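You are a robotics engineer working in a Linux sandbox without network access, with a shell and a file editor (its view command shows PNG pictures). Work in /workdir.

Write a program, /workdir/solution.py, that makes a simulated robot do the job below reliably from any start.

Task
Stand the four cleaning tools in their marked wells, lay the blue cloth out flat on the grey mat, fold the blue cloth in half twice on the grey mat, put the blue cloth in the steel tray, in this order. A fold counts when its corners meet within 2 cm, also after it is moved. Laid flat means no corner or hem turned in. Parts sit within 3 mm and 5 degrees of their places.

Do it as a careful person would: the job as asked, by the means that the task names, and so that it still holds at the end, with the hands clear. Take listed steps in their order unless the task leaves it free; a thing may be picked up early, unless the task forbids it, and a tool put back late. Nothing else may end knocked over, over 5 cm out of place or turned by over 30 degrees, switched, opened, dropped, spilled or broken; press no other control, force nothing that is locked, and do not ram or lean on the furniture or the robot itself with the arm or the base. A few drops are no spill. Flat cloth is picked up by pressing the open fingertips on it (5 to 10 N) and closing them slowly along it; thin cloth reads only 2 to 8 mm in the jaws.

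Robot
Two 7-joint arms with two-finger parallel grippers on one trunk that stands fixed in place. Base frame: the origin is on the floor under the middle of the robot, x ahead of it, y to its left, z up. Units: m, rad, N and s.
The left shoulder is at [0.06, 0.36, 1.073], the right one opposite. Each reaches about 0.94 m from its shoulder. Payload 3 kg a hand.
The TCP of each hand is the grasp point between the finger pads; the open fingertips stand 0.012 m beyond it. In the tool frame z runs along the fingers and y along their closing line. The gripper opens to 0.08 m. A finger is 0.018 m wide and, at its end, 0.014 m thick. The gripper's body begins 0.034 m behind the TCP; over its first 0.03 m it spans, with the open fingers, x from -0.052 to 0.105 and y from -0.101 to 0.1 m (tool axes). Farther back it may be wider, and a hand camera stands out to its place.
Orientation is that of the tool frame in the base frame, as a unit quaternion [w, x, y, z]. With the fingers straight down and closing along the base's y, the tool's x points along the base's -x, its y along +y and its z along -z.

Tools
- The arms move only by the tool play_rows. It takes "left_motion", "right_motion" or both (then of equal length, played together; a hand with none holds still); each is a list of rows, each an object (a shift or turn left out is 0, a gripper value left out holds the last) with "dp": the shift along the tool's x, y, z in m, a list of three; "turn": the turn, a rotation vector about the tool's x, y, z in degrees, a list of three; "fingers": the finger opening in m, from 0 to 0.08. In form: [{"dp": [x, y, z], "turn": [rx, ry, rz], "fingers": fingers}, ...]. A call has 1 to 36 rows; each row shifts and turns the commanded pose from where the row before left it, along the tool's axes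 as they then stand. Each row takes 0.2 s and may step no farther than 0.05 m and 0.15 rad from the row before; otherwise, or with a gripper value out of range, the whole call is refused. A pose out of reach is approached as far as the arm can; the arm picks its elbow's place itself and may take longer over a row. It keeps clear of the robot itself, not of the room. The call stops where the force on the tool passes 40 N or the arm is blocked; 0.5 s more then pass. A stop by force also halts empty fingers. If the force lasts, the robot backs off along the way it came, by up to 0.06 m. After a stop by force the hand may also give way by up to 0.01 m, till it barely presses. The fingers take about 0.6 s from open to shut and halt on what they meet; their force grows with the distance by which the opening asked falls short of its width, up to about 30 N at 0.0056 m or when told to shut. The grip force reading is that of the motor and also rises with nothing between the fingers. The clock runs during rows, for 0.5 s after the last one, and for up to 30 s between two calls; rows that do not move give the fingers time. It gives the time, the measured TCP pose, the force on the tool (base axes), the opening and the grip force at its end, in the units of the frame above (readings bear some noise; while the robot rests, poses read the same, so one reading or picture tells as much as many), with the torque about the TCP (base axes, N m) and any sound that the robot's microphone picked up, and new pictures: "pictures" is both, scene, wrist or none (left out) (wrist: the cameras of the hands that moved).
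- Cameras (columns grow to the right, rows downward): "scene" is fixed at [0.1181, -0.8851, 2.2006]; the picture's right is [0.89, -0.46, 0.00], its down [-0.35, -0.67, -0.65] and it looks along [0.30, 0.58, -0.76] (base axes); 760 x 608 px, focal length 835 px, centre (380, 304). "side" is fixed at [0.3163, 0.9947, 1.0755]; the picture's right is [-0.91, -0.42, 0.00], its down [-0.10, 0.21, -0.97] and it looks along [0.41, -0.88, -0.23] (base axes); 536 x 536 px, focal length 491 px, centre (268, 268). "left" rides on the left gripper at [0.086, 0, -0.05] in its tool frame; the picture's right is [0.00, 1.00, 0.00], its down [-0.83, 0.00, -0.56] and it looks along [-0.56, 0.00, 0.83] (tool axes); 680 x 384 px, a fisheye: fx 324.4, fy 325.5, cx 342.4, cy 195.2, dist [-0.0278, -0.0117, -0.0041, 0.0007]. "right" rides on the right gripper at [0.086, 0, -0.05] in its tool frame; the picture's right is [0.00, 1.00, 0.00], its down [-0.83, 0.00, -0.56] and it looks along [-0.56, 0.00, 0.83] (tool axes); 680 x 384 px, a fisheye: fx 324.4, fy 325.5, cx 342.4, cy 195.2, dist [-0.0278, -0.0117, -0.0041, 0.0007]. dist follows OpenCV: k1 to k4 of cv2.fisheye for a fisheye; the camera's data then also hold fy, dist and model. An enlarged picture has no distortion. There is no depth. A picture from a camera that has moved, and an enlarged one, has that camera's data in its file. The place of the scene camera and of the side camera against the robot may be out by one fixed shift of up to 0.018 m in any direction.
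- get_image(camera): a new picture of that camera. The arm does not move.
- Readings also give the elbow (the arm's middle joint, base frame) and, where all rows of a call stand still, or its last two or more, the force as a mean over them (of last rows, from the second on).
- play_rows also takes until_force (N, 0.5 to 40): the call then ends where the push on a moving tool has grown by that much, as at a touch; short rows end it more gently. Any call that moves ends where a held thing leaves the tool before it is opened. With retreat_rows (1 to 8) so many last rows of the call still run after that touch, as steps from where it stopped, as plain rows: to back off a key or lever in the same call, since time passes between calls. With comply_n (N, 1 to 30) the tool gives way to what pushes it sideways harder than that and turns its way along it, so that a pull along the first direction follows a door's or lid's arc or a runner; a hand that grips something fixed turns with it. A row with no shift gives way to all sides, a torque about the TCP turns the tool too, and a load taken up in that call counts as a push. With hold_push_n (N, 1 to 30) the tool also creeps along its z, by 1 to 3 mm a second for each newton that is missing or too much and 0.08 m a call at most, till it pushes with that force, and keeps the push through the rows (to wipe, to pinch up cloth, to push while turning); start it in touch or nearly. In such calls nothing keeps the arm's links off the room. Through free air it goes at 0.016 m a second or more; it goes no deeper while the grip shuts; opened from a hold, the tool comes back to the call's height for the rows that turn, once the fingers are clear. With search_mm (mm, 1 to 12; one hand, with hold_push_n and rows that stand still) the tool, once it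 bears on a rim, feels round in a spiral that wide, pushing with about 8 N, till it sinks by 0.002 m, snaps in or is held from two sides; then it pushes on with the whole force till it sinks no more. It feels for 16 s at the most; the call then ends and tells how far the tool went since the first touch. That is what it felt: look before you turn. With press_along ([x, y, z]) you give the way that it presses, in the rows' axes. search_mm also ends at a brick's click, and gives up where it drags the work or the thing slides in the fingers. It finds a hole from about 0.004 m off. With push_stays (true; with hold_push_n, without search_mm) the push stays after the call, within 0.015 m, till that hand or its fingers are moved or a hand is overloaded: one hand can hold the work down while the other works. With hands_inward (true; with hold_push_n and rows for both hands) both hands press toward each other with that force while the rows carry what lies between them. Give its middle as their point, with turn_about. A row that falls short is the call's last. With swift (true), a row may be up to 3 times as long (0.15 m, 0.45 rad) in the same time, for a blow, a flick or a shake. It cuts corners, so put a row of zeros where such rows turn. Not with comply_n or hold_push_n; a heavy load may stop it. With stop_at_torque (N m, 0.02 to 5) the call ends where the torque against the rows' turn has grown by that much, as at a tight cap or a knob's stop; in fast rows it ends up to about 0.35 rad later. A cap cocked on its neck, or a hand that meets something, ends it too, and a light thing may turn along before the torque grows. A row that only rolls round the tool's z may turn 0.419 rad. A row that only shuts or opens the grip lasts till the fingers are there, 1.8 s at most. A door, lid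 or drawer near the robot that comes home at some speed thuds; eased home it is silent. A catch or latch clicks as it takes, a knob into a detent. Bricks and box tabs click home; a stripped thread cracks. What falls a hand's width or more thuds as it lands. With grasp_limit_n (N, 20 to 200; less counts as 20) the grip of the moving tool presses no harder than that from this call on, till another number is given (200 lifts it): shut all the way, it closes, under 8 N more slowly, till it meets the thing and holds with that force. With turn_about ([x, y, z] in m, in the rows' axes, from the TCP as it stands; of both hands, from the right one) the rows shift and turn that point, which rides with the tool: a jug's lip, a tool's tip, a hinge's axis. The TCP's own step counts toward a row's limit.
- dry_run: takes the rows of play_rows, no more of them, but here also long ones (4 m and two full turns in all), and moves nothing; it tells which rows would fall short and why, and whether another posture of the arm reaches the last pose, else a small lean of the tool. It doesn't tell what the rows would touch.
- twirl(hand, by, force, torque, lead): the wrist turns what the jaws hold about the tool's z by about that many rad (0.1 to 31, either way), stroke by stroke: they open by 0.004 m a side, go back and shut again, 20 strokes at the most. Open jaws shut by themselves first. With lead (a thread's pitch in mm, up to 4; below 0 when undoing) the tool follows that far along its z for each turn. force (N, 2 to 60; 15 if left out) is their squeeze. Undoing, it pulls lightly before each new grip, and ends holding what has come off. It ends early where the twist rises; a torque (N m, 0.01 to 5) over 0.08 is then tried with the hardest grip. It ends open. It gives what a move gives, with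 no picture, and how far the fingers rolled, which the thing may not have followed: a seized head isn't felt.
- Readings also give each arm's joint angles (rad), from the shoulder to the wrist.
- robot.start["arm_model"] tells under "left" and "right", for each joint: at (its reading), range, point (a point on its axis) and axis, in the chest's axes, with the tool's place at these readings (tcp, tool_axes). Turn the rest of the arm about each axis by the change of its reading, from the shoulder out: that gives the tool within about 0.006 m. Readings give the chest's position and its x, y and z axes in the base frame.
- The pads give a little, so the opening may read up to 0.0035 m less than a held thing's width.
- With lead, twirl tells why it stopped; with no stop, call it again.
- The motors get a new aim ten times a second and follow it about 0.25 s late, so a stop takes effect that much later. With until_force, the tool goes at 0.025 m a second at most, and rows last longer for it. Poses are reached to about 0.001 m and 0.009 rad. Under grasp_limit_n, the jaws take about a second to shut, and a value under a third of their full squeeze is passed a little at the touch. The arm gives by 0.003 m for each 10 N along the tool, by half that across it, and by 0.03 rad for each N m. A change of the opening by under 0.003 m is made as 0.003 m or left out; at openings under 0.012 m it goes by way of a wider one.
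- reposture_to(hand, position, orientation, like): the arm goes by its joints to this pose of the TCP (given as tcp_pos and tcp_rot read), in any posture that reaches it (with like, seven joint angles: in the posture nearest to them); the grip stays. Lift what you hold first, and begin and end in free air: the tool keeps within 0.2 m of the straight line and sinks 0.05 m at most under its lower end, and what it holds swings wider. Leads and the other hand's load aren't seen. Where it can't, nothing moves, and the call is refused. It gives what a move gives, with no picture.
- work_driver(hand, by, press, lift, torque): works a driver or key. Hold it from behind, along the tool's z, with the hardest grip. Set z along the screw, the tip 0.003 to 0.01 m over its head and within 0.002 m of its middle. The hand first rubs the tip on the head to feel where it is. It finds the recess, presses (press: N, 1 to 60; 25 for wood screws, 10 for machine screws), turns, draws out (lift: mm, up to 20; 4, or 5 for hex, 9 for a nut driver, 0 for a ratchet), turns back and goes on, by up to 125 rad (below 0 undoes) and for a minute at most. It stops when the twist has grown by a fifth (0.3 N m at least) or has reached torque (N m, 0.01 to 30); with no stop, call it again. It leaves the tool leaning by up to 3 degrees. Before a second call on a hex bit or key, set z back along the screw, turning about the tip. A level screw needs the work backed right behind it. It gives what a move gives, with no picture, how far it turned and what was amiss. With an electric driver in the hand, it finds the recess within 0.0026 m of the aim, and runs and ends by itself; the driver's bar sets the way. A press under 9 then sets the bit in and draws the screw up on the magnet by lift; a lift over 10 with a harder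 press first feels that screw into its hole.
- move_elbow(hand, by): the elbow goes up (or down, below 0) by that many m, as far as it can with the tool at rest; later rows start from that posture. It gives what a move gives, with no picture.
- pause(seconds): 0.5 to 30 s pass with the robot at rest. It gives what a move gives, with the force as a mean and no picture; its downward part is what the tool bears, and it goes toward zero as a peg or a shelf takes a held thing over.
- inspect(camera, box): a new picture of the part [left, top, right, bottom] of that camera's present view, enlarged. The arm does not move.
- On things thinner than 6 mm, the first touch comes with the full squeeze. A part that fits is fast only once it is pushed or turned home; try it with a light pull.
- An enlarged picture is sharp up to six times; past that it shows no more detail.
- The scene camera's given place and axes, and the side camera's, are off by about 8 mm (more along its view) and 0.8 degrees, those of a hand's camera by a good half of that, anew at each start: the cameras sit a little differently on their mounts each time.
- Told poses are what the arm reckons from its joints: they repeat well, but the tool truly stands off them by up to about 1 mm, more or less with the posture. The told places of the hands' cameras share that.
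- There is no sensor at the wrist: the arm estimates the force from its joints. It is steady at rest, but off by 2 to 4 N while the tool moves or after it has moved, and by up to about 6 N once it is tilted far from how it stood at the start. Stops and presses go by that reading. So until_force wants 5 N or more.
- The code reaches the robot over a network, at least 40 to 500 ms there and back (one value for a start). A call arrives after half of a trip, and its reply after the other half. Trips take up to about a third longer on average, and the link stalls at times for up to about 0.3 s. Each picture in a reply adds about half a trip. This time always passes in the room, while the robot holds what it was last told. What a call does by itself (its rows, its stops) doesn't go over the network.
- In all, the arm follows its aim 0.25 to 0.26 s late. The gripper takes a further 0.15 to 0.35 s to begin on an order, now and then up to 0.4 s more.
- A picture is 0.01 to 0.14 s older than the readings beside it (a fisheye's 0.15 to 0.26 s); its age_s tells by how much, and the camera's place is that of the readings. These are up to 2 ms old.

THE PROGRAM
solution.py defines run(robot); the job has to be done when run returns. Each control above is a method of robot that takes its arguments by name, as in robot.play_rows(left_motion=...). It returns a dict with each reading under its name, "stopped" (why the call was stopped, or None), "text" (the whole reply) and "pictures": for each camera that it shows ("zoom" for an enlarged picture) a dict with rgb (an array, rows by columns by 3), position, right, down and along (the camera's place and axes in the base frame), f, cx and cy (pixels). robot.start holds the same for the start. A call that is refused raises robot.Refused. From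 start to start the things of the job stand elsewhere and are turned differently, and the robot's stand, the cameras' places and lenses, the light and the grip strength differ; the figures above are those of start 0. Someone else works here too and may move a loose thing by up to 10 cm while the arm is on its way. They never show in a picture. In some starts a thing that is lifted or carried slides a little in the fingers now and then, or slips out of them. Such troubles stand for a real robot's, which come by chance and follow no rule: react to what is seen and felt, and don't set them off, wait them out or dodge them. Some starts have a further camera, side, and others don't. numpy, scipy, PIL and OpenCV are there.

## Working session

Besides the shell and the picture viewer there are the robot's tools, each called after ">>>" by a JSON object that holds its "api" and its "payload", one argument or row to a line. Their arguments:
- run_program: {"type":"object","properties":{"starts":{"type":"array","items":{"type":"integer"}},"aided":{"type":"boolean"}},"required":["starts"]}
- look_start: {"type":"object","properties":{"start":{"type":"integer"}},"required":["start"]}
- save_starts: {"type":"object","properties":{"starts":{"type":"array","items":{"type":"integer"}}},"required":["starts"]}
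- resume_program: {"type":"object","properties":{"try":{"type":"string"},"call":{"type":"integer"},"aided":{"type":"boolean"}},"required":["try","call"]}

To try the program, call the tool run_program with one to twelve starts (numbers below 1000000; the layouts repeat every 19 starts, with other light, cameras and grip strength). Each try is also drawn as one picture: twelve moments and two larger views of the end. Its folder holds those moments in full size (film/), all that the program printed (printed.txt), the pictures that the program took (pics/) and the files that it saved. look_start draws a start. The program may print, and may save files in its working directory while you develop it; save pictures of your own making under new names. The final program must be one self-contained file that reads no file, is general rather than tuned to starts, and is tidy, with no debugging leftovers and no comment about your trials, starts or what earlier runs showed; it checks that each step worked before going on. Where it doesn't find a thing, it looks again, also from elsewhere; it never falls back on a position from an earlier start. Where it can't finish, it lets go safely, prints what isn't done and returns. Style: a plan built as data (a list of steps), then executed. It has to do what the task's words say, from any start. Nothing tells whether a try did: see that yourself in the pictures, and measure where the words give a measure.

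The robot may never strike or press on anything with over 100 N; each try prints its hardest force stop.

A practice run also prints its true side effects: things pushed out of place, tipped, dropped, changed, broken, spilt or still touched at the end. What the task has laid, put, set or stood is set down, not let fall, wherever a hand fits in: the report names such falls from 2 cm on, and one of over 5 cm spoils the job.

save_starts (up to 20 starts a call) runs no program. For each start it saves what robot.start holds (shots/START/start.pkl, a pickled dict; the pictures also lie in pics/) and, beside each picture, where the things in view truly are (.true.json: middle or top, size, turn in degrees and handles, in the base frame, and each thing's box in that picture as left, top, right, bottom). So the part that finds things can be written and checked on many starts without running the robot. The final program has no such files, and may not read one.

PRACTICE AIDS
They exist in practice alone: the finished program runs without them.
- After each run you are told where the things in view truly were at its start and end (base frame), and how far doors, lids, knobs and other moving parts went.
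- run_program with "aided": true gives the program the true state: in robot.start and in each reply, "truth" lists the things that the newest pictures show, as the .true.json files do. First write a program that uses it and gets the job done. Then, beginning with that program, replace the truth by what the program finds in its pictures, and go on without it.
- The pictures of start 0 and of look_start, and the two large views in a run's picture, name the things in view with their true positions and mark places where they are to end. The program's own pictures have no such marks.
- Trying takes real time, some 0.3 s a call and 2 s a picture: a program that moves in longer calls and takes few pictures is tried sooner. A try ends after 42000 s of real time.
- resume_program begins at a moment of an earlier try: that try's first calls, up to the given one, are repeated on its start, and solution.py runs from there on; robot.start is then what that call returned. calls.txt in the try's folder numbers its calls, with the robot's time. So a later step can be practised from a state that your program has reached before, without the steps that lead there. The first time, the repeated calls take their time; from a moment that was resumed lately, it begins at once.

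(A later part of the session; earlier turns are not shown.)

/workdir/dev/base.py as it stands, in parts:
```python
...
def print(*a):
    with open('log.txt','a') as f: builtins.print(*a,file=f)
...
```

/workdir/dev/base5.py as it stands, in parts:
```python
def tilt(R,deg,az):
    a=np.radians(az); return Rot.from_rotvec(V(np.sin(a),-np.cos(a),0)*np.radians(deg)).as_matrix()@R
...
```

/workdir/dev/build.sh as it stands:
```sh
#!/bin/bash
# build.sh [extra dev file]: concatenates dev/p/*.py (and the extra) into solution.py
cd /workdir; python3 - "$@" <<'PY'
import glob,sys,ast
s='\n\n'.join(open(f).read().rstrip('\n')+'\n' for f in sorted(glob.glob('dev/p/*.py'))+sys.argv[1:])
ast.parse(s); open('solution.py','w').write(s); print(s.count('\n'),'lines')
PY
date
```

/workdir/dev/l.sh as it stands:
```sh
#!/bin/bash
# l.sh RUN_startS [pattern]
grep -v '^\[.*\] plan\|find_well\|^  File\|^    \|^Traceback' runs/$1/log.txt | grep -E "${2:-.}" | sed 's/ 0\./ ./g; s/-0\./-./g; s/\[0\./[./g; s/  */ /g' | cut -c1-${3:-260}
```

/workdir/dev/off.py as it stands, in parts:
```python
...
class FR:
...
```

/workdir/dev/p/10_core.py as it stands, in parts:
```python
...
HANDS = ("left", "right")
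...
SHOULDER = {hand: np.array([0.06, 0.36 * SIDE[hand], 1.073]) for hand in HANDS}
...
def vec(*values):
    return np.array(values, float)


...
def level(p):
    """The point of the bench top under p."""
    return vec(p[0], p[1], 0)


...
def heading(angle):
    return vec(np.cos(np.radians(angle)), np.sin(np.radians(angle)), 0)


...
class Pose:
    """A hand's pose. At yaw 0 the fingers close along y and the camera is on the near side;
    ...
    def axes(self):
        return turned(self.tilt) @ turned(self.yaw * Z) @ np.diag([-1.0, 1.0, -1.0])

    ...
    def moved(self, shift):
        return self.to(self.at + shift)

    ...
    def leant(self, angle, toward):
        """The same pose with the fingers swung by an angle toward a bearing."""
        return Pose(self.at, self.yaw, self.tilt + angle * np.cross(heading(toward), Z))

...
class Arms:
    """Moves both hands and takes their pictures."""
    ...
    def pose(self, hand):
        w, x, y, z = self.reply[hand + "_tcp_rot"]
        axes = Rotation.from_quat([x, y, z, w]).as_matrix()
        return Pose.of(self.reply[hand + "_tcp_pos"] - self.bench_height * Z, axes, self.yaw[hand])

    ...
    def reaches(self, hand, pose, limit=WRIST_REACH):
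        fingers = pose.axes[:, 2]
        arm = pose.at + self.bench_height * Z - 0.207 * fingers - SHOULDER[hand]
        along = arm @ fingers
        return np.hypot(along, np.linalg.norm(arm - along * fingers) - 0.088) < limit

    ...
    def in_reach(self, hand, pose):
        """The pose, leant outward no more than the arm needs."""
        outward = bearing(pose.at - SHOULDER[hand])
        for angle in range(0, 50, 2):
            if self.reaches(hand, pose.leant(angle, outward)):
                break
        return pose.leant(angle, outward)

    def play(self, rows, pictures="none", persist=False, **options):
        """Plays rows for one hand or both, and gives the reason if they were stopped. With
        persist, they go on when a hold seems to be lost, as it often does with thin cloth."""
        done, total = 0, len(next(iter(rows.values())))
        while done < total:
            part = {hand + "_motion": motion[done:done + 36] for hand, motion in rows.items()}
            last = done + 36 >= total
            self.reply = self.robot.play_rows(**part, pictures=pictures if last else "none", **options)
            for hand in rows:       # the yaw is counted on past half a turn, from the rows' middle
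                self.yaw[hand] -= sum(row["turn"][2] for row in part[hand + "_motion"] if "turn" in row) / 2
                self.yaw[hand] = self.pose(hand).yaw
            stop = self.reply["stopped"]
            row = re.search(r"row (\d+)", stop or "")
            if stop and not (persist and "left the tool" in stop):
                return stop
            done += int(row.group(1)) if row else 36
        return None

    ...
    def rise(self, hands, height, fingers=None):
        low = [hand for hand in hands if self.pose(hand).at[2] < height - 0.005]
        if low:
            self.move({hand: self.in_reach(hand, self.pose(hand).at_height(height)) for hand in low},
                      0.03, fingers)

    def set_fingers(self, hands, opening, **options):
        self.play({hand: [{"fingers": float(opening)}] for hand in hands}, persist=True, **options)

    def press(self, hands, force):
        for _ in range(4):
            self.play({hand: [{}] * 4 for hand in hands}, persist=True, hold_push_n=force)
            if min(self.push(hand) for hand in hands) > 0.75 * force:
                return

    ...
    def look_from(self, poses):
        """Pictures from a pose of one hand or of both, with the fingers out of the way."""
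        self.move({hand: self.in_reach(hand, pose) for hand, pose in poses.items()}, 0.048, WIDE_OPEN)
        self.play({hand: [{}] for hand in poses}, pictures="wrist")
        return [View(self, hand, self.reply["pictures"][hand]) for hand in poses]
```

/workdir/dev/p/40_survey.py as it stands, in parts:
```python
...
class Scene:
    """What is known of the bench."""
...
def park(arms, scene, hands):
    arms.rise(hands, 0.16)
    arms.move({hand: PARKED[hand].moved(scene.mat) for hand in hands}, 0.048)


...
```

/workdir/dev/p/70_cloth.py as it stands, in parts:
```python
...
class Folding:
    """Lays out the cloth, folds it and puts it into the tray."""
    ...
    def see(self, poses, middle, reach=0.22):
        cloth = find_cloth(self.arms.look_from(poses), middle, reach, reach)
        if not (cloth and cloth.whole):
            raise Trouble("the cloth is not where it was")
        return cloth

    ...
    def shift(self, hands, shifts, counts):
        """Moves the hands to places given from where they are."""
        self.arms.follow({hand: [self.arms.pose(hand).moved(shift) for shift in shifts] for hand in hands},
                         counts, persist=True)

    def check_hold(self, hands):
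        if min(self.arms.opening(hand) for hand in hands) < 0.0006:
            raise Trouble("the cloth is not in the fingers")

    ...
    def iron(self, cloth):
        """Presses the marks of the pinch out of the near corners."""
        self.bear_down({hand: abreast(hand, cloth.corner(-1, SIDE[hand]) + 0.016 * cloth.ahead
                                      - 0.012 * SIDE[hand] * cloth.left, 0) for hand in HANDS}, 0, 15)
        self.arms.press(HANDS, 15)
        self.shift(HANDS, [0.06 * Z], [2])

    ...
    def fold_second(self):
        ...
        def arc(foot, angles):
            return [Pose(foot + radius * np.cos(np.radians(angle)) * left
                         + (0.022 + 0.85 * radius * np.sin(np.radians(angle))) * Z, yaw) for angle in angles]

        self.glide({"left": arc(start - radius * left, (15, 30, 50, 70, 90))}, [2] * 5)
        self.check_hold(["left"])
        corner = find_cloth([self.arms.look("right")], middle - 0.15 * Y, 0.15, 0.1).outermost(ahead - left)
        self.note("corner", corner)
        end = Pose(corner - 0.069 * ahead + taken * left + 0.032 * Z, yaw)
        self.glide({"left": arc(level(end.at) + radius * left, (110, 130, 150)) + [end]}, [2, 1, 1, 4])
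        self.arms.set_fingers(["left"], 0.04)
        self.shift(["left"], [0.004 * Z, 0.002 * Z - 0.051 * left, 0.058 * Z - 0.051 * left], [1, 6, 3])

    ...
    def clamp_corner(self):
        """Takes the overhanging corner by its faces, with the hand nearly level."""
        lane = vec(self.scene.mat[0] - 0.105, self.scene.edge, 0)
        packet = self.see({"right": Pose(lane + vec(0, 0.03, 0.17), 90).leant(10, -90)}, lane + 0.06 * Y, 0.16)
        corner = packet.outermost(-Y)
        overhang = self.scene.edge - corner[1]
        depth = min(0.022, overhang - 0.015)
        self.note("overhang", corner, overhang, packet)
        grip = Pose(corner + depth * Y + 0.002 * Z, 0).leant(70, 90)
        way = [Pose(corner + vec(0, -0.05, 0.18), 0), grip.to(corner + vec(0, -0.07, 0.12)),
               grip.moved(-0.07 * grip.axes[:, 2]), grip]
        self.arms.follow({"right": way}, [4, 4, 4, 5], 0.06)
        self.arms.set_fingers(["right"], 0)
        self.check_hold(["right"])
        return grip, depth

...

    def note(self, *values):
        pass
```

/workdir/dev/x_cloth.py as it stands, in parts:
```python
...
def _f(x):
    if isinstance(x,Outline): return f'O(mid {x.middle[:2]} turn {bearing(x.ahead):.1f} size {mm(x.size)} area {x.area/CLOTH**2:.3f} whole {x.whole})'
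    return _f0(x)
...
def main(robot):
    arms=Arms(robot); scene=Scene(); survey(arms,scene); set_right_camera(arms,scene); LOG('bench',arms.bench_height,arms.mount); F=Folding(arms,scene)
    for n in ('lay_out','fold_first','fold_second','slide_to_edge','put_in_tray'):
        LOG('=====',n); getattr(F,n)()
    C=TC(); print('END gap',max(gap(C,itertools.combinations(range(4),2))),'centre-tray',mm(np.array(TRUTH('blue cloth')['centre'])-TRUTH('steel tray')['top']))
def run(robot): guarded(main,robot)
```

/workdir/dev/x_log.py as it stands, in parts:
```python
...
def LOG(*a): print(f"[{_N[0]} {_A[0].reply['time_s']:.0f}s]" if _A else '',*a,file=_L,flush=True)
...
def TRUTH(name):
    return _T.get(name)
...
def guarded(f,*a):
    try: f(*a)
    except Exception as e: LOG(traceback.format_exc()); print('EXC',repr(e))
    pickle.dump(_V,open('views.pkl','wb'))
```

View /workdir/runs/036_start0/film.png

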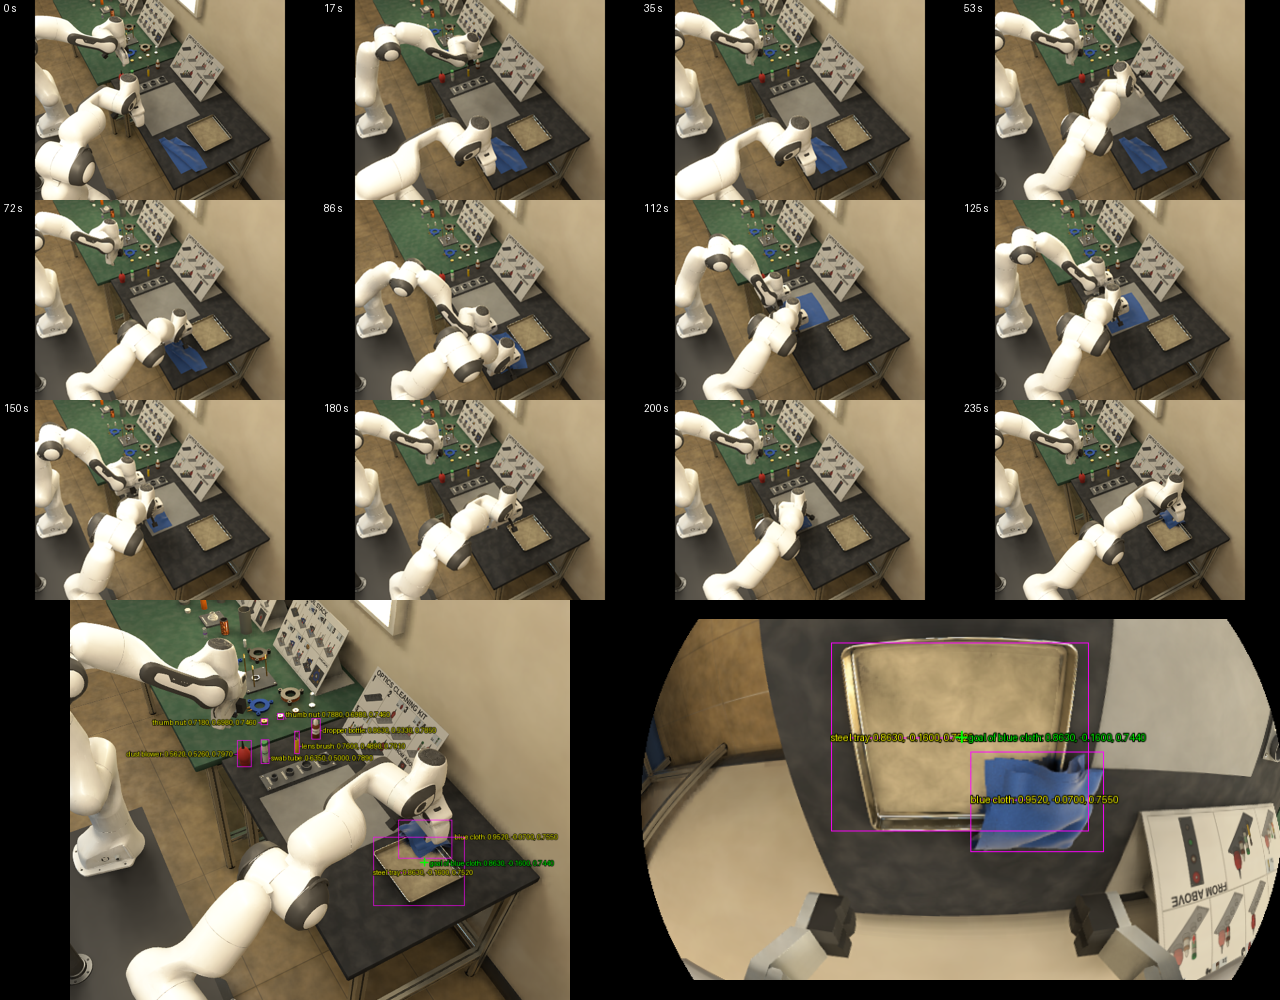

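```bash
cd /workdir; grep -n "^9[789]\|^ *9[789]" runs/036_start6/calls.txt | cut -c1-400; dev/l.sh 036_start7 "STOP|TEXT|NOTE|clamp" 330; dev/l.sh 036_start5 "STOP|TEXT|NOTE|clamp" 330; cat > dev/t8.py <<'E'
exec(open('/workdir/dev/off.py').read())
a=Arms(FR({}))
def w(pose,hand='right'):
    f=pose.axes[:,2]; arm=pose.at+0.74*Z-0.207*f-SHOULDER[hand]; al=arm@f
    return np.hypot(al,np.linalg.norm(arm-al*f)-0.088)
for m in ((.768,.115),(.718,.165),(.668,.215),(.718,.065)):
  for bb in (45,35,-45):
    tray=vec(*m,0)+vec(.145,-.325,0); back=heading(bb); depth=.017; hanging=.193-depth; end=tray-(0.08-depth)*back
    path = ((hanging, hanging + 0.035, 50), (hanging, hanging - 0.002, 50), (hanging - 0.03, hanging - 0.03, 48),(0.06, 0.066, 33), (0.025, 0.036, 22), (0, 0.022, 14))
    P=[Pose(end + way * back + (0.006 + height) * Z, bb-90).leant(tilt, bb) for way, height, tilt in path]
    print(m,bb,[round(w(p),3) for p in P],[a.in_reach('right',p).tilt[:2].round().tolist() for p in P])
E
python3 dev/t8.py
```

```text
97:97 251.1 s play_rows
98:98 254.2 s play_rows
99:99 255.7 s play_rows
[50 118s] STOP stopped in row 2 (left hand): the force on the tool passed its limit at 40 N (the readings are from after the 
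[66 160s] NOTE (edge, [.5261 .1763 . ], {left:[.5951 .1747 . ], right:[ .5868 -.0956 . ]}, O(mid [.526 .0413] turn -.4 size [147.3, 276.9] area .495 whole True)) | true [[589.0, -99.0, 7.0], [589.0, -100.0, 8.0], [593.0, 176.0, 9.0], [589.0, 176.0, 7.0]]
[73 175s] NOTE (corner, [ .5868 -.0944 . ]) | true [[589.0, -98.0, 7.0], [589.0, -99.0, 8.0], [584.0, 57.0, 106.0], [577.0, 57.0, 107.0]]
[82 193s] NOTE (bench, -.5355, ([ .7623 -.2587 . ], 0)) | true [[589.0, -98.0, 4.0], [589.0, -100.0, 6.0], [579.0, -102.0, 4.0], [574.0, -92.0, 8.0]]
[92 217s] NOTE (overhang, [ .5091 -.5028 . ], .0336, O(mid [ .5047 -.4058] turn 42.9 size [144.2, 155.6] area .268 whole True)) | true [[511.0, -504.0, -6.0], [510.0, -505.0, -6.0], [500.0, -499.0, -4.0], [504.0, -490.0, 5.0]]
[94 226s] clamp_corner () -> (P([ .5091 -.4842 .002 ] y0 t[70. -.]), .0186) 
[101 245s] NOTE (in tray, O(mid [ .762 -.2607] turn -3.4 size [143.9, 152.9] area .261 whole True)) | true [[691.0, -332.0, 7.0], [691.0, -330.0, 7.0], [691.0, -319.0, 8.0], [702.0, -318.0, 9.0]]
[68 159s] NOTE (edge, [.4781 .2242 . ], {left:[.547 .2225 . ], right:[ .5377 -.048 . ]}, O(mid [.4776 .0887] turn -.4 size [146.5, 277.8] area .498 whole True)) | true [[538.0, -50.0, 6.0], [538.0, -53.0, 7.0], [544.0, 224.0, 9.0], [539.0, 224.0, 8.0]]
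[75 174s] NOTE (corner, [ .5385 -.0476 . ]) | true [[538.0, -50.0, 6.0], [538.0, -53.0, 7.0], [534.0, 106.0, 106.0], [525.0, 106.0, 108.0]]
[84 191s] NOTE (bench, -.5360, ([ .7154 -.2113 . ], 0)) | true [[539.0, -50.0, 3.0], [539.0, -53.0, 4.0], [529.0, -55.0, 6.0], [524.0, -47.0, 8.0]]
[95 217s] NOTE (overhang, [ .4602 -.4539 . ], .0336, O(mid [ .4574 -.3569] turn 43.2 size [144.8, 152.5] area .264 whole True)) | true [[462.0, -452.0, -7.0], [460.0, -455.0, -6.0], [451.0, -450.0, -3.0], [452.0, -441.0, 4.0]]
[97 225s] clamp_corner () -> (P([ .4602 -.4353 .002 ] y0 t[70. -.]), .0186) 
[104 245s] NOTE (in tray, O(mid [ .7167 -.2096] turn -3.5 size [140.3, 147.9] area .244 whole True)) | true [[643.0, -279.0, 5.0], [644.0, -279.0, 6.0], [641.0, -268.0, 7.0], [652.0, -265.0, 9.0]]
(0.768, 0.115) 45 [np.float64(0.761), np.float64(0.763), np.float64(0.743), np.float64(0.705), np.float64(0.701), np.float64(0.7)] [[47.0, -82.0], [47.0, -82.0], [45.0, -81.0], [23.0, -23.0], [16.0, -16.0], [10.0, -10.0]]
(0.768, 0.115) 35 [np.float64(0.762), np.float64(0.765), np.float64(0.743), np.float64(0.697), np.float64(0.692), np.float64(0.69)] [[39.0, -88.0], [39.0, -88.0], [38.0, -86.0], [19.0, -27.0], [13.0, -18.0], [8.0, -11.0]]
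(0.768, 0.115) -45 [np.float64(0.761), np.float64(0.762), np.float64(0.749), np.float64(0.728), np.float64(0.728), np.float64(0.728)] [[-32.0, -83.0], [-32.0, -83.0], [-29.0, -82.0], [-22.0, -33.0], [-14.0, -23.0], [-8.0, -18.0]]
(0.718, 0.165) 45 [np.float64(0.723), np.float64(0.725), np.float64(0.705), np.float64(0.664), np.float64(0.659), np.float64(0.658)] [[50.0, -81.0], [50.0, -81.0], [34.0, -34.0], [23.0, -23.0], [16.0, -16.0], [10.0, -10.0]]
(0.718, 0.165) 35 [np.float64(0.725), np.float64(0.728), np.float64(0.705), np.float64(0.657), np.float64(0.651), np.float64(0.649)] [[42.0, -87.0], [42.0, -87.0], [28.0, -39.0], [19.0, -27.0], [13.0, -18.0], [8.0, -11.0]]
(0.718, 0.165) -45 [np.float64(0.723), np.float64(0.725), np.float64(0.713), np.float64(0.696), np.float64(0.696), np.float64(0.697)] [[-34.0, -43.0], [-34.0, -45.0], [-33.0, -38.0], [-23.0, -23.0], [-16.0, -16.0], [-10.0, -10.0]]
(0.668, 0.215) 45 [np.float64(0.69), np.float64(0.692), np.float64(0.671), np.float64(0.627), np.float64(0.622), np.float64(0.62)] [[35.0, -35.0], [35.0, -35.0], [34.0, -34.0], [23.0, -23.0], [16.0, -16.0], [10.0, -10.0]]
(0.668, 0.215) 35 [np.float64(0.691), np.float64(0.695), np.float64(0.671), np.float64(0.622), np.float64(0.615), np.float64(0.613)] [[29.0, -41.0], [29.0, -41.0], [28.0, -39.0], [19.0, -27.0], [13.0, -18.0], [8.0, -11.0]]
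(0.668, 0.215) -45 [np.float64(0.691), np.float64(0.692), np.float64(0.682), np.float64(0.67), np.float64(0.67), np.float64(0.671)] [[-35.0, -35.0], [-35.0, -35.0], [-34.0, -34.0], [-23.0, -23.0], [-16.0, -16.0], [-10.0, -10.0]]
(0.718, 0.065) 45 [np.float64(0.704), np.float64(0.706), np.float64(0.687), np.float64(0.652), np.float64(0.648), np.float64(0.648)] [[35.0, -35.0], [35.0, -35.0], [34.0, -34.0], [23.0, -23.0], [16.0, -16.0], [10.0, -10.0]]
(0.718, 0.065) 35 [np.float64(0.705), np.float64(0.708), np.float64(0.686), np.float64(0.643), np.float64(0.638), np.float64(0.637)] [[29.0, -41.0], [29.0, -41.0], [28.0, -39.0], [19.0, -27.0], [13.0, -18.0], [8.0, -11.0]]
(0.718, 0.065) -45 [np.float64(0.704), np.float64(0.705), np.float64(0.691), np.float64(0.668), np.float64(0.667), np.float64(0.668)] [[-35.0, -35.0], [-35.0, -35.0], [-34.0, -34.0], [-23.0, -23.0], [-16.0, -16.0], [-10.0, -10.0]]
```

```bash
cd /workdir; cat > dev/t8.py <<'E'
exec(open('/workdir/dev/off.py').read())
def w(pose,hand='right'):
    f=pose.axes[:,2]; arm=pose.at+0.74*Z-0.207*f-SHOULDER[hand]; al=arm@f
    return np.hypot(al,np.linalg.norm(arm-al*f)-0.088)
for m in ((.768,.115),(.718,.165),(.668,.215),(.718,.065)):
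  for bb in (45,35,-35,-45):
    out=[]
    for sh in (0,0.015):
      for dev in (0,15,30):
        tray=vec(*m,0)+vec(.145,-.325,0)-sh*X; back=heading(bb); depth=.017; hanging=.193-depth; end=tray-(0.08-depth)*back
        az=bb-np.sign(bb)*dev
        r=min((round(float(w(Pose(end+hanging*back+0.18*Z,0).leant(t,az))),3),t) for t in range(20,90,5)); out.append(r)
    print(m,bb,out)
E
python3 dev/t8.py
```

```text
(0.768, 0.115) 45 [(0.751, 75), (0.748, 60), (0.748, 55), (0.736, 75), (0.734, 60), (0.734, 55)]
(0.768, 0.115) 35 [(0.757, 65), (0.757, 55), (0.757, 55), (0.742, 70), (0.742, 60), (0.742, 60)]
(0.768, 0.115) -35 [(0.749, 75), (0.737, 70), (0.737, 60), (0.734, 75), (0.722, 75), (0.722, 60)]
(0.768, 0.115) -45 [(0.751, 75), (0.728, 75), (0.723, 65), (0.736, 75), (0.714, 70), (0.708, 65)]
(0.718, 0.165) 45 [(0.715, 70), (0.714, 60), (0.714, 55), (0.7, 75), (0.7, 60), (0.7, 55)]
(0.718, 0.165) 35 [(0.721, 65), (0.722, 55), (0.721, 60), (0.707, 65), (0.707, 60), (0.707, 60)]
(0.718, 0.165) -35 [(0.711, 75), (0.695, 70), (0.694, 60), (0.697, 70), (0.68, 75), (0.679, 60)]
(0.718, 0.165) -45 [(0.715, 70), (0.688, 75), (0.679, 70), (0.701, 70), (0.674, 70), (0.665, 65)]
(0.668, 0.215) 45 [(0.684, 70), (0.684, 55), (0.684, 55), (0.67, 70), (0.67, 60), (0.67, 60)]
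(0.668, 0.215) 35 [(0.69, 60), (0.69, 55), (0.69, 60), (0.676, 60), (0.677, 55), (0.677, 60)]
(0.668, 0.215) -35 [(0.678, 75), (0.658, 70), (0.654, 60), (0.665, 70), (0.643, 75), (0.64, 60)]
(0.668, 0.215) -45 [(0.684, 70), (0.653, 75), (0.639, 75), (0.67, 70), (0.639, 75), (0.625, 70)]
(0.718, 0.065) 45 [(0.693, 80), (0.689, 65), (0.689, 55), (0.679, 75), (0.675, 60), (0.675, 55)]
(0.718, 0.065) 35 [(0.699, 70), (0.698, 60), (0.699, 55), (0.684, 70), (0.684, 60), (0.684, 55)]
(0.718, 0.065) -35 [(0.693, 75), (0.684, 70), (0.684, 60), (0.678, 75), (0.67, 65), (0.67, 55)]
(0.718, 0.065) -45 [(0.694, 70), (0.674, 75), (0.671, 65), (0.679, 75), (0.659, 75), (0.657, 60)]
```

```bash
cd /workdir; grep -h "out of reach" runs/03[2-5]*/log.txt | cut -c1-170 | head -5; python3 - <<'E'
p='dev/p/10_core.py'; s=open(p).read()
s=s.replace('''            stop = self.reply["stopped"]
''','''            stop = self.reply["stopped"] or ("a pose is out of reach" if "out of reach" in self.reply["text"] else None)
''')
open(p,'w').write(s)
p='dev/p/70_cloth.py'; s=open(p).read()
a=s.index('        grip = Pose(corner + depth * Y + 0.002 * Z, 0)'); b=s.index('    def note(')
s=s[:a]+'''        grip = Pose(corner + depth * Y + 0.002 * Z, 180).leant(70, 90)
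        self.approach_corner(grip)
        self.arms.set_fingers(["right"], 0)
        self.check_hold(["right"])
        return grip, depth

    def approach_corner(self, grip):
        way = [grip.moved(vec(0, -0.09, 0.13)), grip.moved(-0.07 * grip.axes[:, 2]), grip]
        self.arms.follow({"right": way}, [4, 4, 5], 0.06)

    def lift_packet(self, grip, depth):
        hanging = 0.193 - depth
        lift = ((0.003, 0.03, 70), (0.045, 0.11, 62), (hanging - 0.05, hanging + 0.05, 60))
        self.arms.follow({"right": [Pose(grip.at + vec(0, y, height), grip.yaw).leant(tilt, 90) for y, height, tilt in lift]},
                         [3, 6, 8], persist=True)

    def lower_into_tray(self, depth):
        hanging = 0.193 - depth
        tray, turn = self.scene.tray
        back = heading(turn - 45)
        end = tray - (0.076 - depth) * back
        path = ((hanging - 0.035, hanging + 0.045, 65, 22), (hanging - 0.004, hanging + 0.004, 65, 22),
                (hanging - 0.03, hanging - 0.024, 55, 15), (0.06, 0.072, 33, 5), (0.025, 0.042, 22, 0), (0, 0.028, 14, 0))
        way = [Pose(end + along * back + height * Z, turn + 45 + veer).leant(tilt, turn - 45 + veer)
               for along, height, tilt, veer in path]
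        nearer = next((shift * X for shift in np.arange(0, 0.022, 0.002)
                       if self.arms.reaches("right", way[1].moved(-shift * X))), 0.022 * X)
        way = [pose.moved(-nearer) for pose in way]
        self.note("nearer", nearer)
        self.arms.follow({"right": way[:2] + [self.arms.in_reach("right", pose) for pose in way[2:]]},
                         [10, 4, 2, 6, 3, 3], persist=True)
        self.arms.set_fingers(["right"], 0.03)
        self.shift(["right"], [0.006 * Z, 0.008 * Z - 0.025 * back, 0.03 * Z - 0.035 * back, 0.06 * Z - 0.035 * back],
                   [1, 4, 2, 1])

    def put_in_tray(self):
        grip, depth = self.clamp_corner()
        self.lift_packet(grip, depth)
        self.check_hold(["right"])
        self.lower_into_tray(depth)
        self.arms.rise(["right"], 0.16)
        tray, turn = self.scene.tray
        self.note("in tray", self.see({"right": Pose(tray + vec(-0.04, 0, 0.24), 0)}, tray, 0.18))

'''+s[b:]
s=s.replace('''for hand in HANDS}, 0, 15)
        self.arms.press(HANDS, 15)''','''for hand in HANDS}, 0, 6)
        self.arms.press(HANDS, 15)''')
s=s.replace("corner - 0.069 * ahead + taken","corner - 0.062 * ahead + taken")
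open(p,'w').write(s)
p='dev/x_cloth.py'; s=open(p).read()
s=s.replace("TRUTH('steel tray')['top']","(TRUTH('steel tray').get('top') or TRUTH('steel tray')['centre'])")
open(p,'w').write(s)
E
cat > dev/x_kin.py <<'E'
def main(robot):
    arms=Arms(robot); scene=Scene(); m=level(TRUTH('grey mat')['top']); scene.mat=m; scene.tray=(m+vec(.145,-.325,0),0); F=Folding(arms,scene)
    fo=Arms.follow
    def follow(s,ways,counts,*a,**k):
        for i,c in enumerate(counts):
            t=s.reply['time_s']; fo(s,{h:[w[i]] for h,w in ways.items()},[c],*a,**k)
            LOG(round(s.reply['time_s']-t,1),_f(s.pose('right')),np.round(s.reply['right_joint angles'],2),np.round(s.reply['right_elbow'],2))
    park(arms,scene,['left']); lane=m+vec(-.105,-.535,0)
    arms.look_from({"right": Pose(lane + vec(0, 0.03, 0.17), 90).leant(10, -90)})
    Arms.follow=follow
    grip = Pose(lane-0.018*Y + 0.002 * Z, 180).leant(70, 90)
    F.approach_corner(grip); F.lift_packet(grip,0.018); F.lower_into_tray(0.018)
def run(robot): guarded(main,robot)
E
dev/build.sh dev/x_log.py dev/x_kin.py
```

```text
[177 353s]    TEXT left hand out of reach, approached as far as the arm can: row 10 (row 10: joint 5 at its end (1 is at the shoulder); short by 0.005 m and 0.122 rad)
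[179 356s]    TEXT left hand out of reach, approached as far as the arm can: row 1 (row 1: joint 2, 5 at its end (1 is at the shoulder); short by 0.009 m and 0.017 rad)
[319 959s]    TEXT left hand out of reach, approached as far as the arm can: row 10 (row 10: joint 1, 7 at its end (1 is at the shoulder); short by 0.002 m and 0.07 rad)
[338 998s]    TEXT left hand out of reach, approached as far as the arm can: row 8 (row 8: joint 1, 7 at its end (1 is at the shoulder); short by 0.004 m and 0.14 rad)
[385 1161s]    TEXT left hand out of reach, approached as far as the arm can: row 8 (row 8: joint 1, 7 at its end (1 is at the shoulder); short by 0.003 m and 0.07 rad)
1513 lines
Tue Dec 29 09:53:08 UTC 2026
```

>>> {"api": "run_program", "payload": {
  "starts": [6,18,1],
  "aided": true
}}

```text
start 6: the program ran to its end; ended at 45 s after 20 calls; force stops 0; side effects: none; picture: runs/037_start6/film.png
truly, at the start (base frame, m): dust blower middle [0.578, 0.46, 0.797], turned 70.0 degrees; dropper bottle middle [0.649, 0.495, 0.785], turned -121.0 degrees; swab tube middle [0.854, 0.47, 0.789], turned -86.0 degrees; lens brush middle [0.752, 0.453, 0.791], turned -117.0 degrees; blue cloth middle [0.628, -0.226, 0.746], its own corners [[0.56, -0.337, 0.741], [0.715, -0.374, 0.741], [0.619, -0.145, 0.749], [0.555, -0.073, 0.741]], 52% lying open; grey mat top [0.768, 0.115, 0.742], turned -90.0 degrees; steel tray top [0.913, -0.21, 0.744], turned -90.0 degrees; steel tray middle [0.913, -0.21, 0.752], turned -90.0 degrees
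truly, at the end (base frame, m): dust blower middle [0.578, 0.46, 0.797], turned 70.0 degrees; dropper bottle middle [0.649, 0.495, 0.785], turned -121.0 degrees; swab tube middle [0.854, 0.47, 0.789], turned -86.0 degrees; lens brush middle [0.752, 0.453, 0.791], turned -117.0 degrees; blue cloth middle [0.628, -0.226, 0.746], its own corners [[0.56, -0.337, 0.741], [0.715, -0.374, 0.741], [0.619, -0.145, 0.749], [0.555, -0.073, 0.741]], 52% lying open; grey mat top [0.768, 0.115, 0.742], turned -90.0 degrees; steel tray top [0.912, -0.21, 0.744], turned -90.0 degrees; steel tray middle [0.912, -0.21, 0.752], turned -90.0 degrees; leaflet middle [1.075, 0.167, 0.873], turned -90.0 degrees; thumb nut middle [0.768, 0.648, 0.746], turned 90.0 degrees; thumb nut middle [0.838, 0.648, 0.746], turned 90.0 degrees

start 18: the program ran to its end; ended at 42 s after 20 calls; force stops 0; side effects: none; picture: runs/037_start18/film.png
truly, at the start (base frame, m): dust blower middle [0.717, 0.352, 0.797], turned -40.0 degrees; dropper bottle middle [0.74, 0.433, 0.785], turned 156.0 degrees; swab tube middle [0.602, 0.435, 0.789], turned -95.0 degrees; lens brush middle [0.535, 0.392, 0.791], turned -89.0 degrees; blue cloth middle [0.418, -0.266, 0.746], its own corners [[0.351, -0.378, 0.741], [0.507, -0.414, 0.741], [0.409, -0.185, 0.749], [0.344, -0.113, 0.741]], 51% lying open; grey mat top [0.568, 0.065, 0.742], turned -90.0 degrees; steel tray top [0.713, -0.26, 0.744], turned -90.0 degrees; steel tray middle [0.713, -0.26, 0.752], turned -90.0 degrees; thumb nut middle [0.568, 0.598, 0.746], turned 90.0 degrees
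truly, at the end (base frame, m): dust blower middle [0.717, 0.352, 0.797], turned -40.0 degrees; dropper bottle middle [0.74, 0.433, 0.785], turned 156.0 degrees; swab tube middle [0.602, 0.435, 0.789], turned -95.0 degrees; lens brush middle [0.535, 0.392, 0.791], turned -89.0 degrees; blue cloth middle [0.418, -0.266, 0.746], its own corners [[0.351, -0.378, 0.741], [0.507, -0.414, 0.741], [0.409, -0.185, 0.749], [0.344, -0.113, 0.741]], 51% lying open; grey mat top [0.568, 0.065, 0.742], turned -90.0 degrees; steel tray top [0.713, -0.26, 0.744], turned -90.0 degrees; steel tray middle [0.713, -0.26, 0.752], turned -90.0 degrees; leaflet middle [0.893, 0.114, 0.873], turned -89.0 degrees; thumb nut middle [0.568, 0.598, 0.746], turned 90.0 degrees; thumb nut middle [0.638, 0.598, 0.746], turned 90.0 degrees

start 1: the program ran to its end; ended at 39 s after 20 calls; force stops 0; side effects: none; picture: runs/037_start1/film.png
truly, at the start (base frame, m): dust blower middle [0.792, 0.562, 0.797], turned 124.0 degrees; dropper bottle middle [0.695, 0.59, 0.785], turned -121.0 degrees; swab tube middle [0.73, 0.542, 0.789], turned -91.0 degrees; lens brush middle [0.694, 0.522, 0.791], turned -84.0 degrees; blue cloth middle [0.565, -0.153, 0.746], its own corners [[0.492, -0.26, 0.741], [0.644, -0.306, 0.741], [0.561, -0.072, 0.749], [0.501, 0.004, 0.741]], 51% lying open; grey mat top [0.668, 0.215, 0.742], turned -90.0 degrees; steel tray top [0.813, -0.11, 0.744], turned -90.0 degrees; steel tray middle [0.813, -0.11, 0.752], turned -90.0 degrees
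truly, at the end (base frame, m): dust blower middle [0.792, 0.562, 0.797], turned 124.0 degrees; dropper bottle middle [0.695, 0.59, 0.785], turned -121.0 degrees; swab tube middle [0.73, 0.542, 0.789], turned -91.0 degrees; lens brush middle [0.694, 0.522, 0.791], turned -84.0 degrees; blue cloth middle [0.565, -0.153, 0.746], its own corners [[0.492, -0.26, 0.741], [0.644, -0.306, 0.741], [0.561, -0.072, 0.749], [0.501, 0.004, 0.741]], 51% lying open; grey mat top [0.668, 0.215, 0.742], turned -90.0 degrees; steel tray top [0.813, -0.11, 0.744], turned -90.0 degrees; steel tray middle [0.813, -0.11, 0.752], turned -90.0 degrees; leaflet middle [0.982, 0.278, 0.873], turned -82.0 degrees; thumb nut middle [0.668, 0.748, 0.746], turned 90.0 degrees; thumb nut middle [0.738, 0.748, 0.746], turned 90.0 degrees
```

```bash
cd /workdir; for s in 6 18 1; do dev/l.sh 037_start$s . 200; echo; done
```

```text
[4 13s] 5.2 P([ .664 -.5268 .1333] y180 t[69.8 .3]) [-1.2 1.21 .94 1.43 .2 1.42 -3.64] [ .24 -.63 1.14]
[5 16s] 2.5 P([ .6636 -.5053 .0262] y180 t[70. .1]) [-1.19 1.48 .99 1.36 -.02 1.33 -3.64] [ .24 -.63 1.06]
[6 18s] 1.9 P([ .6627 -.4377 .0011] y180 t[70. .1]) [-1.17 1.5 .98 1.5 -.03 1.16 -3.64] [ .25 -.63 1.05]
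[7 19s] 1.5 P([ .6627 -.4354 .0328] y180 t[70. -.]) [-1.2 1.44 1.01 1.57 -.01 1.15 -3.61] [ .24 -.63 1.07]
[8 21s] 2.1 P([ .6637 -.3933 .1115] y180 t[62. -.5]) [-1.26 1.28 1.14 1.8 -.09 1. -3.42] [ .23 -.64 1.13]
[9 24s] 2.5 P([ .6633 -.3127 .2274] y180 t[60.1 .4]) [-1.27 1.12 1.32 1.95 -.02 .92 -3.23] [ .22 -.62 1.19]
[10 29s] 5.2 P([ .9529 -.2654 .2237] y67 t[-25. -60.3]) [ .64 1.3 -.98 1.1 -. .12 -.48] [ .36 -.23 1.11]
[11 31s] 1.9 P([ .9748 -.2919 .1776] y67 t[-26. -59.4]) [ .48 1.46 -.97 .82 . .2 -.45] [ .37 -.27 1.06]
[12 32s] 1.3 P([ .9562 -.2725 .1502] y60 t[-27.5 -48.2]) [ .52 1.4 -.86 .85 .03 .39 -.48] [ .37 -.26 1.07]
[13 34s] 2.3 P([ .8965 -.2106 .072 ] y50 t[-21.3 -25.3]) [ .54 1.35 -.63 .84 .13 .74 -.5 ] [ .36 -.24 1.08]
[14 36s] 1.5 P([ .8716 -.1872 .0423] y45 t[-15. -17.5]) [ .52 1.34 -.53 .84 .21 .82 -.48] [ .36 -.24 1.08]
[15 38s] 1.6 P([ .8535 -.169 .0285] y45 t[ -9.6 -12.1]) [ .49 1.32 -.45 .84 .26 .88 -.54] [ .36 -.24 1.08]
[17 40s] 1.1 P([ .8537 -.1687 .0338] y45 t[ -9.5 -11.6]) [ .49 1.32 -.44 .84 .26 .9 -.54] [ .36 -.24 1.08]
[18 42s] 1.7 P([ .8365 -.151 .0378] y45 t[ -9.5 -11.6]) [ .55 1.24 -.45 .99 .25 .84 -.52] [ .35 -.22 1.11]
[19 43s] 1.3 P([ .8285 -.1439 .0585] y45 t[ -9.5 -11.6]) [ .6 1.18 -.49 1.07 .29 .84 -.54] [ .34 -.21 1.13]
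[20 44s] 1.2 P([ .8291 -.1438 .0892] y45 t[ -9.5 -11.6]) [ .61 1.12 -.5 1.09 .28 .87 -.55] [ .34 -.21 1.15]

[4 12s] 5.7 P([ .464 -.5772 .1313] y180 t[70.2 .2]) [-1.85 1.19 1.15 1.99 -.09 1.41 -3.64] [ .05 -.68 1.16]
[5 14s] 2.3 P([ .4621 -.5547 .0262] y180 t[70. -.]) [-1.85 1.47 1.07 1.94 -.36 1.32 -3.59] [ .04 -.69 1.06]
[6 16s] 1.8 P([ .4635 -.4878 .0016] y180 t[69.6 -.1]) [-1.83 1.5 1.02 2.08 -.41 1.15 -3.56] [ .05 -.69 1.05]
[7 18s] 1.5 P([ .4622 -.4851 .0322] y180 t[70.3 .4]) [-1.86 1.47 1.07 2.12 -.38 1.17 -3.54] [ .04 -.69 1.06]
[8 20s] 1.9 P([ .4635 -.443 .1118] y180 t[62. -.3]) [-1.93 1.31 1.23 2.37 -.4 1.03 -3.36] [ .02 -.68 1.13]
[9 22s] 2.4 P([ .4629 -.3636 .2267] y180 t[59.8 .1]) [-1.98 1.26 1.52 2.56 -.31 .96 -3.12] [ .02 -.67 1.17]
[10 28s] 5.8 P([ .7711 -.3171 .2202] y67 t[-25.1 -60. ]) [ .73 .79 -.52 1.91 1. -.54 -1.79] [ .29 -.21 1.24]
[11 30s] 2.2 P([ .7931 -.3398 .1802] y67 t[-25.3 -60. ]) [ .7 .93 -.57 1.85 .84 -.51 -1.57] [ .31 -.2 1.21]
[12 31s] 1.2 P([ .7746 -.3228 .15 ] y60 t[-27.6 -47.7]) [ 1.09 1.2 -.99 1.82 1.32 -.02 -1.6 ] [ .26 -.12 1.14]
[13 33s] 1.9 P([ .7137 -.2606 .0726] y50 t[-21.7 -24.9]) [ 1.27 1.26 -1.08 1.9 1.13 .47 -1.16] [ .22 -.08 1.13]
[14 34s] 1.3 P([ .6892 -.2365 .0417] y45 t[-15.4 -15.7]) [ 1.25 1.2 -1.02 1.88 1.12 .61 -1.09] [ .23 -.09 1.15]
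[15 36s] 1.3 P([ .6727 -.218 .0283] y45 t[ -9.7 -10. ]) [ 1.22 1.15 -.99 1.88 1.14 .7 -1.12] [ .23 -.09 1.16]
[17 38s] .9 P([ .6727 -.2184 .0341] y45 t[ -9.8 -10. ]) [ 1.23 1.14 -1. 1.88 1.13 .71 -1.12] [ .23 -.1 1.16]
[18 39s] 1.5 P([ .6552 -.2005 .0365] y45 t[ -9.7 -10.1]) [ 1.29 1.11 -1. 1.93 1.12 .69 -1.09] [ .21 -.09 1.17]
[19 40s] 1.1 P([ .648 -.1949 .0583] y45 t[-9.3 -9.7]) [ 1.34 1.08 -1.05 1.96 1.11 .73 -1.08] [ .2 -.09 1.18]
[20 41s] .9 P([ .6479 -.192 .089 ] y45 t[ -9.9 -10. ]) [ 1.38 1.04 -1.1 1.98 1.05 .76 -1.05] [ .19 -.09 1.2 ]

[4 12s] 5.1 P([ .5627 -.4267 .1315] y180 t[70. -.1]) [-1.52 1.11 1.12 2.08 .14 1.07 -3.64] [ .15 -.66 1.18]
[5 14s] 2.3 P([ .5631 -.4052 .0263] y180 t[70. -.1]) [-1.5 1.45 1.05 2. -.2 .98 -3.55] [ .15 -.67 1.07]
[6 15s] 1.6 P([ .5628 -.3378 .0016] y180 t[69.8 -.2]) [-1.42 1.51 1.02 2.06 -.23 .81 -3.53] [ .18 -.66 1.05]
[7 17s] 1.3 P([ .5632 -.3356 .0327] y180 t[70. .]) [-1.44 1.47 1.06 2.11 -.21 .82 -3.49] [ .17 -.67 1.07]
[8 19s] 1.9 P([ .563 -.2929 .1109] y180 t[61.8 .4]) [-1.42 1.26 1.19 2.28 -.2 .68 -3.32] [ .18 -.66 1.14]
[9 21s] 2.3 P([ .5634 -.2129 .2279] y180 t[60.3 -.3]) [-1.4 1.13 1.44 2.39 -.12 .6 -3.09] [ .19 -.63 1.2 ]
[10 26s] 5.0 P([ .8705 -.1684 .2199] y67 t[-25.4 -60.1]) [ 1.06 1.28 -1.14 1.5 .15 .1 -.46] [ .28 -.12 1.13]
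[11 27s] 1.5 P([ .893 -.1895 .1789] y67 t[-25.2 -59.6]) [ .95 1.37 -1.1 1.38 .16 .09 -.43] [ .3 -.15 1.1 ]
[12 29s] 1.2 P([ .8748 -.1716 .1512] y60 t[-27.7 -47.3]) [ .95 1.3 -1.01 1.33 .17 .32 -.44] [ .3 -.14 1.11]
[13 30s] 1.9 P([ .8146 -.1121 .0725] y50 t[-21.4 -25.5]) [ .91 1.22 -.77 1.26 .26 .64 -.43] [ .3 -.14 1.13]
[14 32s] 1.3 P([ .7898 -.0867 .0409] y45 t[-15.5 -15.4]) [ .86 1.22 -.68 1.18 .36 .78 -.43] [ .31 -.15 1.12]
[15 33s] 1.3 P([ .7722 -.0685 .0291] y45 t[ -9.9 -10.1]) [ .82 1.19 -.59 1.18 .41 .82 -.48] [ .31 -.16 1.13]
[17 35s] .8 P([ .7721 -.0683 .0341] y45 t[ -9.9 -10.1]) [ .82 1.18 -.59 1.19 .41 .83 -.48] [ .31 -.16 1.13]
[18 37s] 1.5 P([ .7542 -.0518 .0369] y45 t[ -9.9 -10.2]) [ .87 1.14 -.59 1.26 .4 .81 -.46] [ .3 -.15 1.14]
[19 38s] 1.1 P([ .7474 -.0436 .0579] y45 t[ -9.9 -10.1]) [ .9 1.09 -.6 1.3 .39 .83 -.45] [ .29 -.15 1.16]
[20 39s] 1.0 P([ .7473 -.0428 .0892] y45 t[ -9.8 -10.2]) [ .92 1.04 -.64 1.31 .4 .86 -.46] [ .28 -.15 1.17]
```

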